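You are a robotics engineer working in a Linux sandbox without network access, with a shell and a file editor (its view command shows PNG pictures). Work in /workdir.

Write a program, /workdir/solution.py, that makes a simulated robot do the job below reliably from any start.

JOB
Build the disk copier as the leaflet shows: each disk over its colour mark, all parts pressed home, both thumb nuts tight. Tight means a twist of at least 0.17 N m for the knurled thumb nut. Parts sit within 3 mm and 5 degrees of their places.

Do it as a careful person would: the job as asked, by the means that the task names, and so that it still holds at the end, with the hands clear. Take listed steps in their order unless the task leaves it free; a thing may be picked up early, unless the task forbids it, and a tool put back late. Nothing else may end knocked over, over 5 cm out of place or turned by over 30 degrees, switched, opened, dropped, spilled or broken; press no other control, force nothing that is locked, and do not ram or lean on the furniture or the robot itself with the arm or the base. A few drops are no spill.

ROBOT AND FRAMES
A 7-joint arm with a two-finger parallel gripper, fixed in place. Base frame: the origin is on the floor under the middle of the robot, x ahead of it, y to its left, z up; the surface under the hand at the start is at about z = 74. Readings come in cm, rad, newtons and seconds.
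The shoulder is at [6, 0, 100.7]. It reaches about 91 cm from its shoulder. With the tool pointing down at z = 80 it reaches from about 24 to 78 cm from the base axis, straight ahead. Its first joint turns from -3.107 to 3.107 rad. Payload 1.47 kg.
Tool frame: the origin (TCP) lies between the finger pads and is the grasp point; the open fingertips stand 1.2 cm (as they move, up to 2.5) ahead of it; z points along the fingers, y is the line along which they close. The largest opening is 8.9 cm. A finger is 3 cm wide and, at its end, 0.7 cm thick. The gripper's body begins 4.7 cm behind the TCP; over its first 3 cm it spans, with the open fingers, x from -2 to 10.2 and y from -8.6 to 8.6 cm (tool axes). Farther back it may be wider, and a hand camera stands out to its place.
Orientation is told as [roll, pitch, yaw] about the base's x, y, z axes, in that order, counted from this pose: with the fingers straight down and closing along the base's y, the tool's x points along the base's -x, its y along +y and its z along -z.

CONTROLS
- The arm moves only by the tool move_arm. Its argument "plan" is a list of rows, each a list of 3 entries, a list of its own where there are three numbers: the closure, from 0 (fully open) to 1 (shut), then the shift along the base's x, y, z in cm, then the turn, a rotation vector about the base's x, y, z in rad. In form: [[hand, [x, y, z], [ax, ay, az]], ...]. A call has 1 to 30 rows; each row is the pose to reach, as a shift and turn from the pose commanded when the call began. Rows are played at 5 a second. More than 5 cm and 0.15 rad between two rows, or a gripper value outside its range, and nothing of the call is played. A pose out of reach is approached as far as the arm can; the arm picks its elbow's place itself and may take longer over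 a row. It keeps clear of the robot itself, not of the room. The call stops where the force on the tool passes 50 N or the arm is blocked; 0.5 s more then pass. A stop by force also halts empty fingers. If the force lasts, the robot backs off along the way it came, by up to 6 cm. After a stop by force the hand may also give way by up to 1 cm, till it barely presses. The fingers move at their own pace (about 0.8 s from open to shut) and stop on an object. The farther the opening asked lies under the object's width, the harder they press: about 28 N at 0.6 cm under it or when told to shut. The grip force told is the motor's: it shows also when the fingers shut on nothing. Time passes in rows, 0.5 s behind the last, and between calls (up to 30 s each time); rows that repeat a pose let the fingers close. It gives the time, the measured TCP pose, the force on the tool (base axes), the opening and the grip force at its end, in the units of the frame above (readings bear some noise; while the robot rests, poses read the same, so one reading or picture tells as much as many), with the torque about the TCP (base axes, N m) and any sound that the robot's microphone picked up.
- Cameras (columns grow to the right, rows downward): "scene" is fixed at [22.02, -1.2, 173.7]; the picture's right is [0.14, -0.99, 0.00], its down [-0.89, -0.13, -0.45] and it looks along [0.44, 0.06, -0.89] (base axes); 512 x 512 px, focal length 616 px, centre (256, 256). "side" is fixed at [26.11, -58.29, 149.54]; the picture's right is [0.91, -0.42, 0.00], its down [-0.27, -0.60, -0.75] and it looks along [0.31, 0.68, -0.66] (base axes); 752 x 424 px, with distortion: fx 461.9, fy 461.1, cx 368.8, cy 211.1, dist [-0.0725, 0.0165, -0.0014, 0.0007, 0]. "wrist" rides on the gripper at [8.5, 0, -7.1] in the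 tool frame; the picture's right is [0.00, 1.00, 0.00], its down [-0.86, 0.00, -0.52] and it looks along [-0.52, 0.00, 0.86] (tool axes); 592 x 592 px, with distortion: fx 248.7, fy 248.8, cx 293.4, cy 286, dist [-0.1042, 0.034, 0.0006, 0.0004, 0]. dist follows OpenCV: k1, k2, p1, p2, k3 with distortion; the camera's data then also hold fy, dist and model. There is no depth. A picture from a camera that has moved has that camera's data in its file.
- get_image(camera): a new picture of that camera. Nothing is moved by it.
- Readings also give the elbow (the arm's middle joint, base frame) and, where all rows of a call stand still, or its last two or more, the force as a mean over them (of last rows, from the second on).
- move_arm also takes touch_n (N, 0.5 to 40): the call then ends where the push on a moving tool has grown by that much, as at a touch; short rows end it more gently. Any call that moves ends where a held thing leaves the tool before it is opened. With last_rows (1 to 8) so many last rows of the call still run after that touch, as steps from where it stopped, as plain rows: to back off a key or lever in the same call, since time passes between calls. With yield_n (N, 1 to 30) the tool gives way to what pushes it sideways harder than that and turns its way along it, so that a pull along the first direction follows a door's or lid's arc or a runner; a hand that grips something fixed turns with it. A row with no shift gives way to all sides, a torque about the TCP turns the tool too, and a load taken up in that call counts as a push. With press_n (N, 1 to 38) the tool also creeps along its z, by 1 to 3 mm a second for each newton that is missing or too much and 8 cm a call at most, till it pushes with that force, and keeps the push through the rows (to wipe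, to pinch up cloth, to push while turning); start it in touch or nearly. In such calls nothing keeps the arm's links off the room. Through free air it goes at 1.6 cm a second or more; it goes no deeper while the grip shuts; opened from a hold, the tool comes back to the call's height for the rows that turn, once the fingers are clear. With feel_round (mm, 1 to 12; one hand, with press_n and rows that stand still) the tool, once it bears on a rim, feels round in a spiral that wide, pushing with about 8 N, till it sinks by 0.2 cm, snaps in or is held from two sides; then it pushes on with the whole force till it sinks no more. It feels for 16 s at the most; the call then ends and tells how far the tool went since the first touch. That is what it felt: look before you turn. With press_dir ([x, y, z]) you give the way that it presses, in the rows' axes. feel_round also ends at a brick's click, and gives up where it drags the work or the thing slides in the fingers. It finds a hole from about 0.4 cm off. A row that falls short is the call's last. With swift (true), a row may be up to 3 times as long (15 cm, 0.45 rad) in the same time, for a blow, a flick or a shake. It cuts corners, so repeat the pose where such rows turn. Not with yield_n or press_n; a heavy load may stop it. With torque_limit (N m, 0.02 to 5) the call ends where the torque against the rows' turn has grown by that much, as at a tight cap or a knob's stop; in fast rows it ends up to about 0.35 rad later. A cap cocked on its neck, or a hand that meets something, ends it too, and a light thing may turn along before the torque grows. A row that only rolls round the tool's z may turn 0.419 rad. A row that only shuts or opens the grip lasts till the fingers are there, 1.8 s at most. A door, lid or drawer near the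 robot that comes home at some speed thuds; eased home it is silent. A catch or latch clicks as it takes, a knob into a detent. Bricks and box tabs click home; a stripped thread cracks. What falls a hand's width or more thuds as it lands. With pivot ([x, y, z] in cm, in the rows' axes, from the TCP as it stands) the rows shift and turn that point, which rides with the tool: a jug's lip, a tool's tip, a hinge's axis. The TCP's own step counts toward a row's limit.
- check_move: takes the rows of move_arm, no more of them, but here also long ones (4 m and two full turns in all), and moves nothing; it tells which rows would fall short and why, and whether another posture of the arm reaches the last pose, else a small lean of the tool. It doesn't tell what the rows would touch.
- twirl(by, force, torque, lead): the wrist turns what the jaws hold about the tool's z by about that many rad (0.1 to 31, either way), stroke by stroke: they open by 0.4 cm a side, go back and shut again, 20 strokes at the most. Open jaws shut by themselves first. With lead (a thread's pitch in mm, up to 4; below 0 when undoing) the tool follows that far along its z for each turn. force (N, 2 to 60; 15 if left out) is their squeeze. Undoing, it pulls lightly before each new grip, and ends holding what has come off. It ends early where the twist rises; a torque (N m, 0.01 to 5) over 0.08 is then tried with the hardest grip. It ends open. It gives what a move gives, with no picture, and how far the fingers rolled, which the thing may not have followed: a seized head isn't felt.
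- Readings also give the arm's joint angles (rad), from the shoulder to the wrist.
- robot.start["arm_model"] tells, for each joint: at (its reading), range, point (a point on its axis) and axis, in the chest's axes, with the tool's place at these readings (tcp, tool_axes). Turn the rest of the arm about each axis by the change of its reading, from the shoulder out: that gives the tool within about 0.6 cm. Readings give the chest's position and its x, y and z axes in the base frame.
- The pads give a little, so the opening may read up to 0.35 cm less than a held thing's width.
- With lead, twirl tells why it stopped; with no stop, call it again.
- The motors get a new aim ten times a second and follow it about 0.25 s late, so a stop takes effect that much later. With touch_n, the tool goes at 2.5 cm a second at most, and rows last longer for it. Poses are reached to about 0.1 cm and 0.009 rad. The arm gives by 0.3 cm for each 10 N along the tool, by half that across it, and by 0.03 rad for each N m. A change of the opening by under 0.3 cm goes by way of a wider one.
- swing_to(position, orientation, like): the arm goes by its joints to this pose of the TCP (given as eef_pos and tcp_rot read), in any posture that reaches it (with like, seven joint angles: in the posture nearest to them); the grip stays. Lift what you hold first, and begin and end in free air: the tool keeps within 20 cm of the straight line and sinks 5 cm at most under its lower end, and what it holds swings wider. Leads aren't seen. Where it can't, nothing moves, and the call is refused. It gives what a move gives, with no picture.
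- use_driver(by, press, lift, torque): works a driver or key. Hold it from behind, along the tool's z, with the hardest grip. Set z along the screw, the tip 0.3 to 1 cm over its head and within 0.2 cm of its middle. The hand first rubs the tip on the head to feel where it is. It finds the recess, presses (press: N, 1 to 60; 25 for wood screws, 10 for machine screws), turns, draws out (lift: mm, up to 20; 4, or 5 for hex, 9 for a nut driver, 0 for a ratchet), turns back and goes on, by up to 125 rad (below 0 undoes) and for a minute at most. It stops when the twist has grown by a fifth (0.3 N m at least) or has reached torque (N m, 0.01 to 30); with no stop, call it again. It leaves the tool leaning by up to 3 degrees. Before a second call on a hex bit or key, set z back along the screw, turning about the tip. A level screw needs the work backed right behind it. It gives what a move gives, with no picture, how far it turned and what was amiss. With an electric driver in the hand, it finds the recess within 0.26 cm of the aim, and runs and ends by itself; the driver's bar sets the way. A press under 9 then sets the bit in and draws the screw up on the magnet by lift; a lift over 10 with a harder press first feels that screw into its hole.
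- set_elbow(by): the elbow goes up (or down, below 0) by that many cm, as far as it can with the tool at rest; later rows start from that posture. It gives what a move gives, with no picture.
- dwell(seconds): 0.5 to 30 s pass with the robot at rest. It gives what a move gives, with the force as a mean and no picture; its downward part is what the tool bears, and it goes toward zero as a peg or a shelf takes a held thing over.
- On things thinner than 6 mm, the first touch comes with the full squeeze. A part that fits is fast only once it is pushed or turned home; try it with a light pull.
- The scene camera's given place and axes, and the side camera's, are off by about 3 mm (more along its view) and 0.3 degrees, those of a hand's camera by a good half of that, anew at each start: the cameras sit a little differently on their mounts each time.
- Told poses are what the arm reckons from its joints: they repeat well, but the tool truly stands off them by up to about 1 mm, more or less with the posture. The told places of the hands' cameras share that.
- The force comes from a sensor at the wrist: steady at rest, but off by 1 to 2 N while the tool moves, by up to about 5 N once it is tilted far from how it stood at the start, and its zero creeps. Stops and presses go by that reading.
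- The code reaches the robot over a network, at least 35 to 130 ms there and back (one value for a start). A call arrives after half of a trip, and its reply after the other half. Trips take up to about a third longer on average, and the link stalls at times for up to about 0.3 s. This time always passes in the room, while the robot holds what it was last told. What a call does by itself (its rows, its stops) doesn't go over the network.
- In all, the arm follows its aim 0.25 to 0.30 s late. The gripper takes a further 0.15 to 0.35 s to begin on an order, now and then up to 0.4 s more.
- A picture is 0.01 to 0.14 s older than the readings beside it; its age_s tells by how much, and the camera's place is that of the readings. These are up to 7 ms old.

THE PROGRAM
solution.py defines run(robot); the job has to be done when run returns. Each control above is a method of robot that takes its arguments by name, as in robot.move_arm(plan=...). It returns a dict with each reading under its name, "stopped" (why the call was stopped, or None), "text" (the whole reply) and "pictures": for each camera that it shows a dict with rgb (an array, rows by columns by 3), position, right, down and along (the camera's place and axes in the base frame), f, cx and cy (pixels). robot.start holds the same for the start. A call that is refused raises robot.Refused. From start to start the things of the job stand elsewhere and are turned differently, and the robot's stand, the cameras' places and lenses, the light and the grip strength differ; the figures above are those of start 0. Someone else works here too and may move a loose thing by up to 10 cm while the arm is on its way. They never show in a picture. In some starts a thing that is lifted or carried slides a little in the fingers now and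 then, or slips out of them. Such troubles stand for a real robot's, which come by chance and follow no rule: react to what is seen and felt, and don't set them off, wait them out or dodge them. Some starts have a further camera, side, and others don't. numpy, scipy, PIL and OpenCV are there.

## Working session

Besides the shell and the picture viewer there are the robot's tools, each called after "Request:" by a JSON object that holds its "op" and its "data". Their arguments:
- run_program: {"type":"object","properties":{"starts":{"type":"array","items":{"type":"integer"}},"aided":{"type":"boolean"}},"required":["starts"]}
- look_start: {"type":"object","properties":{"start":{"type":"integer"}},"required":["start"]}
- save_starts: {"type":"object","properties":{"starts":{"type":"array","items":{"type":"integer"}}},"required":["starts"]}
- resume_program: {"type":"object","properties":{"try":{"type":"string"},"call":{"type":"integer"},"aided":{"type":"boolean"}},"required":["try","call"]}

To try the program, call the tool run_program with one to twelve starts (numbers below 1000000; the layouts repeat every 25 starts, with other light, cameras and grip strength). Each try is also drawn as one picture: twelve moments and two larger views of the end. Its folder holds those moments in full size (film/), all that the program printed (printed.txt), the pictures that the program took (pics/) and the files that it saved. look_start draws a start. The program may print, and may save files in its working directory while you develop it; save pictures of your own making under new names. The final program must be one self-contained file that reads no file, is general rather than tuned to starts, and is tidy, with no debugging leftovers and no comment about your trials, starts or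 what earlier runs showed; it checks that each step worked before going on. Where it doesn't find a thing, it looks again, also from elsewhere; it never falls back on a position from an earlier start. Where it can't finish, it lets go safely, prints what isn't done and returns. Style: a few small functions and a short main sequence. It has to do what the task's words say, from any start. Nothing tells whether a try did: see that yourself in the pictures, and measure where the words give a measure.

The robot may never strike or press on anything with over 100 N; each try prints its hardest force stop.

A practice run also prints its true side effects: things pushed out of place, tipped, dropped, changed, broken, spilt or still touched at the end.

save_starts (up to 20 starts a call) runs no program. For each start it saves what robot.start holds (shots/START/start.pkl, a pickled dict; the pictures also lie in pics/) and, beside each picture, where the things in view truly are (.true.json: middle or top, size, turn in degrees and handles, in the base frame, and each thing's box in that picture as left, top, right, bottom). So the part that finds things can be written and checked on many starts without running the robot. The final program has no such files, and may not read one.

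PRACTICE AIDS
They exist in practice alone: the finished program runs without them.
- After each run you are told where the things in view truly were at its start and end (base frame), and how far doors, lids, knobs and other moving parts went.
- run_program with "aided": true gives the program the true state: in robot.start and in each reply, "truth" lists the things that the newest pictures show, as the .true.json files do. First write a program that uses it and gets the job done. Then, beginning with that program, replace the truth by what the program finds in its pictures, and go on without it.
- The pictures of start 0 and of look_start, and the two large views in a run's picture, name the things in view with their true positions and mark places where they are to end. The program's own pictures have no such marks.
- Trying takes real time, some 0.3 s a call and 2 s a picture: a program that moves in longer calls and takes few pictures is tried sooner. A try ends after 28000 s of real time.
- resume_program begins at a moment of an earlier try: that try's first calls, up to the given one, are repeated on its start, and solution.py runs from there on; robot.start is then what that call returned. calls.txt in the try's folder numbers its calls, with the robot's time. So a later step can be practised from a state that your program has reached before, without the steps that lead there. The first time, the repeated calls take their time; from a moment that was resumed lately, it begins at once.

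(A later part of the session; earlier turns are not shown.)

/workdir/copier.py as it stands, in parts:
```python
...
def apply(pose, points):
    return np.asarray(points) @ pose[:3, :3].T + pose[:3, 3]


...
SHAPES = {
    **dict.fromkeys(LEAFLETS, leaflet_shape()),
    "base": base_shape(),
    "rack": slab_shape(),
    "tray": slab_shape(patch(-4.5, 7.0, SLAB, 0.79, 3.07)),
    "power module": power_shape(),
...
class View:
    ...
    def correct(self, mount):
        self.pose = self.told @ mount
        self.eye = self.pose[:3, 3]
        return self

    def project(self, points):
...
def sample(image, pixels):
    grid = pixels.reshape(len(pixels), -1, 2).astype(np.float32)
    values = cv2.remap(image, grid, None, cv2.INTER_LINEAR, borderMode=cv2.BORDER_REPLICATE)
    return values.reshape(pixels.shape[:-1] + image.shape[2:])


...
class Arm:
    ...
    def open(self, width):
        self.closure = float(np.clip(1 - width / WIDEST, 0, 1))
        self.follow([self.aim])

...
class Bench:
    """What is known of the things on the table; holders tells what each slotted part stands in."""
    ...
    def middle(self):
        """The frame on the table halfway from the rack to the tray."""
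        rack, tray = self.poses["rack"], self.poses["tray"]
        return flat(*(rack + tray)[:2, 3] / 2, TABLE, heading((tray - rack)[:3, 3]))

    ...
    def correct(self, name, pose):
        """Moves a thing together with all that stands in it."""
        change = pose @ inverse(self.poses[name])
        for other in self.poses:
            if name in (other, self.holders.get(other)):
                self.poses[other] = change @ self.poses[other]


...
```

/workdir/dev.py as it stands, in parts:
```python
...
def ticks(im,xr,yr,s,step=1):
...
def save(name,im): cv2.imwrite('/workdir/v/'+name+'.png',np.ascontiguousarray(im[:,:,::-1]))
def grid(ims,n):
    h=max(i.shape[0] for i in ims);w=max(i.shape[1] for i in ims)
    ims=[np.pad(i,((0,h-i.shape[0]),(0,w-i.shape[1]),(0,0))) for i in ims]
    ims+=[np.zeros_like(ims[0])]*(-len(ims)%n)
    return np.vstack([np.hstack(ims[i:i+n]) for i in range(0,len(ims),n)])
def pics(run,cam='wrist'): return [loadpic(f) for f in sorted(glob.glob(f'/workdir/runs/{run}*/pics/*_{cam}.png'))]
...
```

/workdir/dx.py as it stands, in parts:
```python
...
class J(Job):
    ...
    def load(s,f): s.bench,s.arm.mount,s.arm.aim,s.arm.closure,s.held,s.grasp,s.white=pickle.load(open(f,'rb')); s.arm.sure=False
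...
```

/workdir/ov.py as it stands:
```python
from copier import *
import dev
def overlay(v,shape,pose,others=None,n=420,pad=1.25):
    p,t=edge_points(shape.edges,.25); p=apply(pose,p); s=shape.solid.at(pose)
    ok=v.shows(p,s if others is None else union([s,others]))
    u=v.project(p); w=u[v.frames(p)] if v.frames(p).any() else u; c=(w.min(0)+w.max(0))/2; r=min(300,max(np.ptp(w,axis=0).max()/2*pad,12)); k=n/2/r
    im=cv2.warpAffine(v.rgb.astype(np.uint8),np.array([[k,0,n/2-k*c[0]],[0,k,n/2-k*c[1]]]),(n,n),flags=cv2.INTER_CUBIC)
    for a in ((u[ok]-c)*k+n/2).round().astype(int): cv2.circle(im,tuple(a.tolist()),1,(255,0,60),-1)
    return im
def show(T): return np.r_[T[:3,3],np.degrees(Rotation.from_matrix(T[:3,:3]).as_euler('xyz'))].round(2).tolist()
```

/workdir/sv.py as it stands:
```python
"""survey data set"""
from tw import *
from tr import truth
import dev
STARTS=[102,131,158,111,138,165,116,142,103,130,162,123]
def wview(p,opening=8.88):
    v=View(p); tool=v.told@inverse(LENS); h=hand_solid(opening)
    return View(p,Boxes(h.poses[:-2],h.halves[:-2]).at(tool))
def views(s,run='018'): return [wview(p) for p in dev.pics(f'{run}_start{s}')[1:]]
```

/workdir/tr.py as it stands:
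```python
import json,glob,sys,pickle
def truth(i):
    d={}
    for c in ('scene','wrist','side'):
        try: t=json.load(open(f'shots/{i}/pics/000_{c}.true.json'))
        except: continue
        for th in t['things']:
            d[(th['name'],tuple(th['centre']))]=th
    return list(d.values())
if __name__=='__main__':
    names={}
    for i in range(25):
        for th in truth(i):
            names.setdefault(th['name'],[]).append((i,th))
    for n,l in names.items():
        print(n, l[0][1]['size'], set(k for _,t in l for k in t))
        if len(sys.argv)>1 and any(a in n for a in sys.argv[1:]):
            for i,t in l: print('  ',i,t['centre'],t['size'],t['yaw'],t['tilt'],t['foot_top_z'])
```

```bash
cd /workdir; for s in 202 206 211 215 217 200; do echo == $s; grep -E "^locate|Trouble|Error|^cpu|AT (base|top|first|second|third)" runs/019_start$s/log.txt | sed "s/, /,/g" | cut -c1-200; done
```

```text
== 202
locate fan [ 42.2 -22.1  76.8] 4 1.44 [45.08,-22.72,77.0,90.0,-0.0,-103.3] T [0.04,0.03,0.0] yaw 0.3 tilt 0 cpu 2.6
locate power module [ 42.2 -22.1  76.8] 4 0.62 [43.43,-22.2,78.69,162.44,-49.96,-0.77] T [20.42,15.78,-1.44] yaw -8.2 tilt 0 cpu 1.6
locate power module [ 55.2 -56.4  75.5] 4 0.58 [55.17,-56.56,74.68,-6.74,-62.76,-173.76] T [8.53,49.88,1.61] yaw -15.2 tilt 0 cpu 1.4
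locate power module [ 51.7 -56.2  75.3] 4 0.87 [50.22,-56.26,75.93,94.85,-0.42,89.3] T [13.38,49.57,0.85] yaw 81.7 tilt 0 cpu 1.4
locate power module [ 55.  -52.5  78.2] 4 0.67 [53.23,-51.14,78.53,38.2,29.79,-32.39] T [11.27,45.1,-2.44] yaw 23.4 tilt 0 cpu 1.1
locate power module [ 55.1 -60.2  76.7] 4 0.75 [54.82,-59.08,75.92,-70.57,23.1,-81.66] T [8.82,52.37,0.5] yaw 72.7 tilt 0 cpu 0.9
locate power module [ 51.4 -59.5  76.2] 4 0.8 [49.71,-61.76,76.22,-88.5,13.85,-89.68] T [13.89,55.06,0.46] yaw 80.7 tilt 0 cpu 0.6
AT base [43.34,-10.64,74.0,-0.01,0.01,-179.54] T [0.06,0.04,-0.05] yaw -0.5 tilt 0
AT top bar [65.38,-11.31,75.17,0.01,-0.02,-84.97] T [0.12,0.01,0.03] yaw -0.0 tilt 0
AT first leaflet [78.55,-11.43,74.0,0.0,0.0,-91.22]
AT second leaflet [74.13,59.42,74.0,0.0,0.0,-90.57]
AT third leaflet [79.07,-69.79,74.0,0.0,0.0,-89.21]
    raise Trouble(f"the {missing[0]} was not found")
copier.Trouble: the power module was not found
cpu 45
== 206
locate fan [ -2.4 -38.9  76.9] 4 1.52 [-2.41,-38.91,73.99,-0.0,-0.0,-54.05] T [0.01,0.01,0.01] yaw 0.1 tilt 0 cpu 2.4
locate power module [ -2.4 -38.9  76.9] 4 0.6 [-3.34,-39.52,76.94,-89.41,-0.99,92.04] T [1.34,-19.24,-1.44] yaw 90.0 tilt 90 cpu 0.9
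locate power module [ -2.8 -58.7  75.6] 4 1.4 [-2.77,-59.66,75.5,-90.49,0.19,3.14] T [-0.08,-0.03,0.01] yaw -1.1 tilt 90 cpu 1.6
locate heat sink [  3.7 -58.5  75.6] 4 1.36 [3.49,-59.53,75.23,-91.2,-0.06,-4.88] T [-0.07,-0.07,-0.01] yaw 89.9 tilt 90 cpu 2.5
locate left nut [  3.7 -58.5  75.6] 4 1.08 [3.64,-58.73,75.3,3.11,9.23,-98.54] cpu 2.4
locate left nut [-27.5 -41.3  74.6] 4 1.73 [-27.53,-41.37,75.17,-178.03,-3.02,108.79] cpu 2.0
locate right nut [-17.7 -54.4  76.3] 4 1.77 [-17.66,-54.38,76.99,180.0,0.0,-52.11] cpu 2.2
AT base [3.08,-51.44,74.0,-0.01,0.02,-179.73] T [-0.08,-0.05,-0.05] yaw -0.3 tilt 0
AT top bar [3.28,-62.82,75.22,-0.01,0.0,3.41] T [0.02,-0.08,-0.02] yaw -0.4 tilt 0
AT first leaflet [4.56,-74.24,74.0,0.0,0.0,178.59]
AT second leaflet [-55.57,-74.04,74.0,0.0,0.0,-179.93]
AT third leaflet [72.12,-81.31,74.0,0.0,0.0,143.68]
cpu 60
== 211
locate fan [ 43.3 -11.   76.8] 4 1.55 [43.42,-10.97,74.0,0.0,-0.01,-155.92] T [0.08,0.07,-0.0] yaw -0.1 tilt 0 cpu 3.5
locate power module [ 43.3 -11.   76.8] 4 0.66 [42.92,-9.73,76.56,-82.95,81.16,53.58] T [33.44,-25.09,-0.97] yaw -28.6 tilt 44 cpu 1.1
locate power module [ 75.6 -34.5  75.4] 4 1.63 [75.38,-33.66,75.02,44.04,-0.5,24.46] T [0.07,0.03,-0.07] yaw 0.5 tilt 44 cpu 0.9
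locate heat sink [ 60.  -32.1  76.7] 4 1.51 [60.06,-32.1,75.81,0.0,-0.0,-61.7] T [0.04,0.0,-0.01] yaw 0.7 tilt 0 cpu 5.1
locate left nut [ 60.  -32.1  76.7] 4 1.02 [59.93,-32.09,77.84,-178.95,2.71,-74.28] cpu 2.6
locate left nut [ 61.6 -15.7  74.7] 4 1.69 [61.68,-15.7,75.24,178.31,-2.34,-169.06] cpu 3.0
locate right nut [ 48.2 -24.3  76.5] 4 1.76 [48.2,-24.27,77.01,180.0,-0.0,-48.49] cpu 3.1
AT base [44.85,6.15,74.0,-0.01,-0.05,177.18] T [0.04,0.05,-0.05] yaw -0.2 tilt 0
AT top bar [65.09,-0.93,75.22,0.02,0.01,-101.2] T [0.11,0.13,-0.02] yaw 0.2 tilt 0
AT first leaflet [79.58,-0.78,74.0,0.0,0.0,-90.37]
AT second leaflet [79.96,-60.33,74.0,0.0,0.0,-87.4]
AT third leaflet [74.49,69.39,74.0,0.0,0.0,-90.72]
cpu 65
== 215
locate fan [-31.6 -58.6  77. ] 4 1.48 [-28.61,-58.73,77.01,90.0,-0.0,-92.01] T [0.0,0.02,-0.01] yaw 0.0 tilt 0 cpu 2.2
locate power module [-31.6 -58.6  77. ] 4 0.74 [-33.88,-59.54,78.01,90.14,22.66,-176.33] T [23.74,8.64,-2.51] yaw -60.7 tilt 90 cpu 1.3
locate power module [-10.3 -49.9  75.6] 4 0.8 [-10.42,-49.43,76.75,-136.31,-26.81,-173.7] T [0.44,0.08,-0.67] yaw -63.3 tilt 90 cpu 2.0
locate power module [-44.2 -50.7  75.8] 4 0.57 [-42.12,-49.85,76.8,129.62,-42.21,37.56] T [31.19,0.17,-0.88] yaw 85.4 tilt 90 cpu 1.2
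locate power module [-41.3 -46.9  75. ] 4 0.9 [-41.72,-46.43,77.19,173.35,-8.26,90.27] T [31.42,-3.7,-0.8] yaw 32.7 tilt 90 cpu 0.9
locate heat sink [ 14.3 -60.9  77.1] 4 1.47 [14.22,-60.96,75.81,0.0,-0.0,-43.25] T [0.08,0.06,-0.01] yaw -0.8 tilt 0 cpu 3.8
locate left nut [ 14.3 -60.9  77.1] 4 1.19 [14.15,-60.99,76.82,2.31,8.73,43.12] cpu 1.7
locate left nut [  0.8 -63.7  76.7] 4 1.71 [0.75,-63.76,77.07,179.33,0.16,-39.46] cpu 2.5
locate right nut [ -4.8 -66.7  75.3] 4 1.68 [-4.88,-67.11,75.79,137.07,-0.3,-178.54] cpu 1.9
AT base [7.65,-42.37,74.0,0.0,0.0,91.8] T [0.05,-0.04,-0.05] yaw 0.2 tilt 0
AT top bar [3.48,-61.96,75.18,0.02,-0.04,-173.54] T [0.02,0.06,0.02] yaw -0.5 tilt 0
AT first leaflet [4.39,-74.01,74.0,0.0,0.0,178.53]
AT second leaflet [-55.37,-74.37,74.0,0.0,0.0,-179.92]
AT third leaflet [74.25,-69.66,74.0,0.0,0.0,178.74]
cpu 66
== 217
locate fan [ 53.4 -47.6  75.7] 4 0.91 [50.36,-48.14,76.29,-102.04,80.38,-101.38] T [10.64,26.31,1.21] yaw 7.4 tilt 0 cpu 2.7
locate power module [ 53.4 -47.6  75.7] 4 0.82 [54.97,-45.01,76.25,138.17,76.58,47.62] T [20.23,8.79,-1.2] yaw -77.6 tilt 0 cpu 1.3
locate power module [ 75.3 -37.1  74.8] 4 1.69 [75.23,-37.04,74.0,0.0,-0.0,-29.64] T [-0.03,-0.06,0.0] yaw -0.4 tilt 0 cpu 1.0
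locate heat sink [ 66.3 -37.1  74.8] 4 0.14 [65.04,-38.51,74.0,0.0,0.0,100.39] T [1.16,1.31,-0.0] yaw 13.6 tilt 0 cpu 4.8
locate left nut [ 66.3 -37.1  74.8] 4 0.15 [66.65,-37.32,74.0,-0.0,0.0,-172.16] cpu 4.8
locate heat sink [62.2 -4.1 74.9] 4 1.12 [62.15,-4.12,74.0,0.0,0.0,-145.64] T [4.05,-33.08,-0.0] yaw 79.6 tilt 0 cpu 3.1
locate left nut [62.2 -4.1 74.9] 4 1.8 [62.21,-4.13,75.19,-180.0,-0.0,142.23] cpu 2.1
locate heat sink [ 41.6 -29.9  75.1] 4 0.94 [41.28,-29.59,76.14,144.61,6.33,82.17] T [24.36,-7.44,-0.33] yaw 31.8 tilt 0 cpu 1.6
locate right nut [ 41.6 -29.9  75.1] 4 1.58 [42.34,-29.89,75.1,90.0,0.0,-101.3] cpu 2.3
locate heat sink [ 64.5 -34.1  77.1] 4 0.23 [66.68,-33.56,77.44,-116.29,12.28,63.19] T [0.36,-3.96,-2.01] yaw 50.8 tilt 0 cpu 1.6
locate heat sink [ 63.4 -37.8  77.6] 4 0.3 [62.02,-40.35,79.22,95.66,72.51,24.2] T [3.86,4.1,-4.19] yaw 89.8 tilt 0 cpu 2.1
locate heat sink [ 54.6 -38.3  76. ] 4 0.4 [56.79,-38.08,77.7,-172.84,5.23,-177.64] T [9.32,1.0,-1.72] yaw -68.4 tilt 0 cpu 1.6
locate heat sink [71.7 17.6 76.9] 2 0.4 [73.61,16.7,77.74,102.2,-9.19,-171.2] T [-7.23,-54.86,-2.53] yaw -74.8 tilt 0 cpu 0.9
AT base [48.69,-0.76,74.0,0.01,-0.02,69.1] T [0.01,-0.04,-0.05] yaw -0.1 tilt 0
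AT top bar [70.27,-0.6,75.18,-0.02,0.01,90.78] T [0.03,-0.0,0.02] yaw 0.2 tilt 0
AT first leaflet [77.55,-0.33,74.0,0.0,0.0,-87.35]
AT second leaflet [79.29,-60.25,74.0,0.0,0.0,-91.58]
AT third leaflet [74.51,69.27,74.0,0.0,0.0,-90.81]
    raise Trouble(f"the {missing[0]} was not found")
copier.Trouble: the heat sink was not found
cpu 71
== 200
locate fan [51.8  6.5 76.9] 4 1.46 [51.73,6.6,73.99,-0.0,0.0,168.09] T [-0.03,-0.1,0.01] yaw 0.9 tilt 0 cpu 3.0
locate power module [51.8  6.5 76.9] 4 0.85 [51.93,8.06,79.21,176.9,17.65,166.24] T [21.79,-36.95,-3.46] yaw 86.8 tilt 0 cpu 1.3
locate power module [ 74.1 -28.8  74.8] 4 1.68 [74.06,-28.83,73.99,-0.0,-0.0,72.96] T [-0.06,-0.07,0.01] yaw 0.0 tilt 0 cpu 0.8
locate heat sink [79.3  6.5 75.5] 4 1.54 [78.41,6.01,75.18,-131.39,89.99,-98.98] T [-0.05,-0.04,0.02] yaw 41.0 tilt 90 cpu 4.2
locate left nut [79.3  6.5 75.5] 4 1.19 [79.21,6.54,75.25,0.76,-13.93,-139.89] cpu 2.7
locate left nut [ 57.5 -25.4  76.4] 4 1.77 [57.53,-25.43,77.0,180.0,-0.0,-166.22] cpu 1.9
locate right nut [47.3  4.4 74.8] 4 1.19 [47.6,4.39,74.31,34.12,-20.46,-34.43] cpu 1.8
AT base [63.91,3.56,74.0,-0.01,-0.0,-90.73] T [-0.01,-0.06,-0.05] yaw -0.3 tilt 0
AT top bar [74.79,4.06,75.22,-0.01,-0.02,89.9] T [0.01,-0.06,-0.02] yaw 0.1 tilt 0
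AT first leaflet [84.14,4.41,74.0,0.0,0.0,-89.57]
AT second leaflet [84.14,-54.74,74.0,0.0,0.0,-89.77]
AT third leaflet [79.56,74.45,74.0,0.0,0.0,-90.25]
cpu 60
```

```bash
cd /workdir && cat >> sv.py <<'E'
import pickle,glob
class Off(Scout):
    def __init__(s,run):
        s.d=glob.glob(f'/workdir/runs/{run}')[0]; s.looks=pickle.load(open(s.d+'/looks.pkl','rb')); s.held=None
        n,spot,ks,poses,fx,s.mount,s.white,r=s.looks[0]
        s.all=[wview(p).correct(s.mount) for p in dev.pics(run)]; s.views=s.all[1:min(ks)]
        s.bench=Bench(); s.at(0)
        s.T=truth(int(s.d.split('start')[1])%25)
    def at(s,i):
        n,spot,ks,poses,fx,_,_,r=s.looks[i]; s.bench.poses=dict(poses); s.bench.fixtures=list(fx); return n,spot,[s.all[k] for k in ks],r
E
cat > t25.py <<'E'
from sv import *
from ov import *
o=Off('019_start202'); print(len(o.views))
n,spot,V,r=o.at(3)
ims=[v.rgb.astype(np.uint8)[:470] for v in V[:3]]
o=Off('019_start200'); n,spot,V,r=o.at(-1); ims+=[overlay(v,SHAPES[n],r[1],n=440,pad=2.5) for v in V[:3]]
o=Off('019_start215'); n,spot,V,r=o.at(2); ims+=[overlay(v,SHAPES[n],r[1],n=440,pad=2.) for v in V[:3]]
dev.save('a',dev.grid(ims,3))
E
python t25.py
```

```text
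18
```

View /workdir/v/a.png

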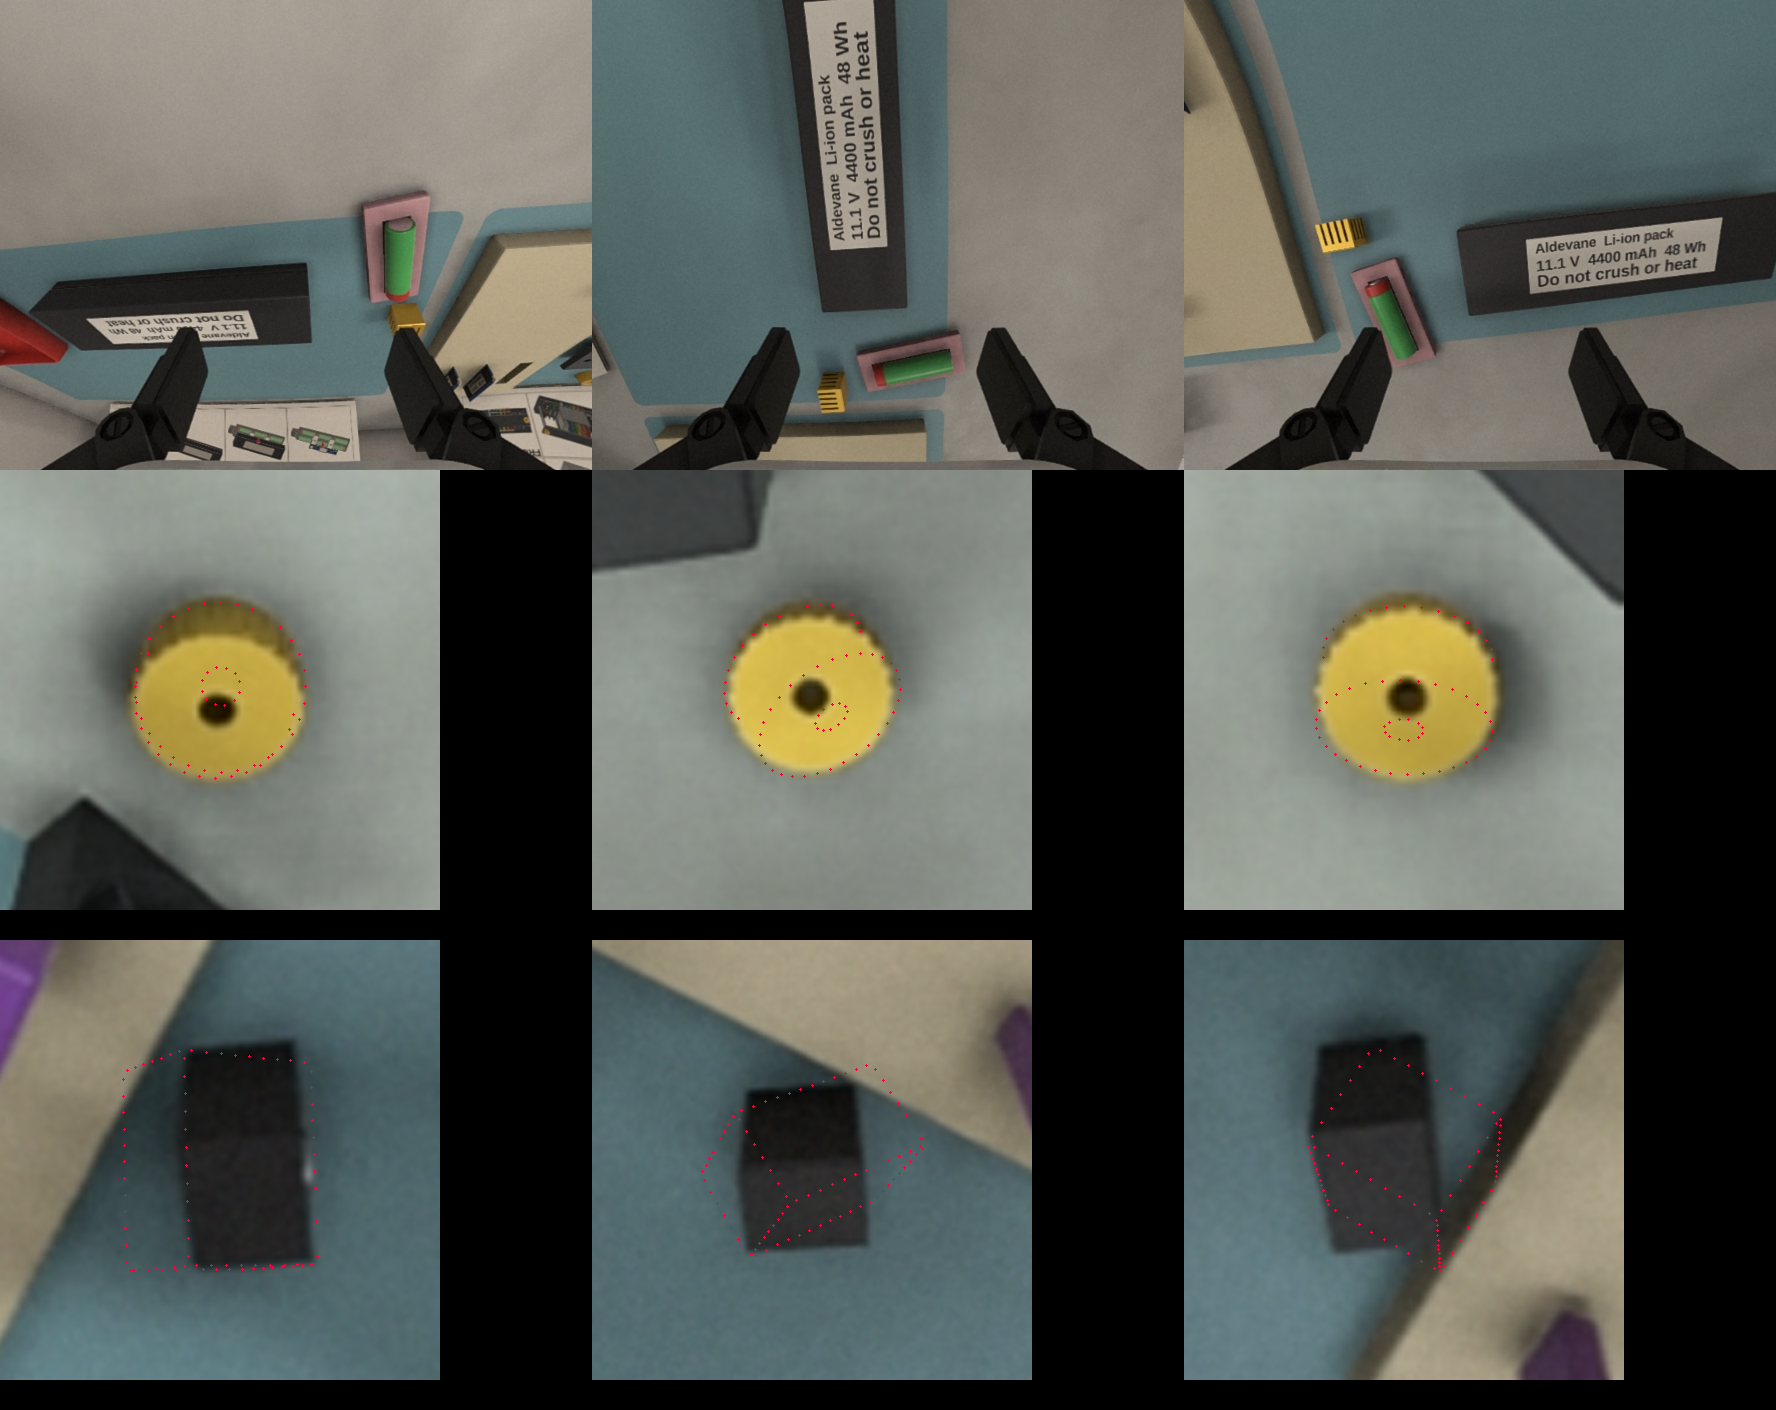

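```bash
cd /workdir && cat > t26.py <<'E'
from sv import *
o=Off('019_start202'); n,spot,V,r=o.at(3); F=o.bench.middle()
out=[]
for v,z in ((V[1],2.2),(V[2],2.2),(V[1],1.3),(V[2],1.3)):
    xs=np.arange(33,70,1/24); ys=np.arange(2,-16,-1/24)
    P=apply(F,np.stack(np.broadcast_arrays(xs[None],ys[:,None],z),-1))
    im=sample(v.rgb,v.project(P)).clip(0,255).astype(np.uint8); out.append(dev.ticks(im,(33,70),(-16,2),24,2))
dev.save('a',dev.grid(out,2))
E
python t26.py
```

```text
(no output)
```

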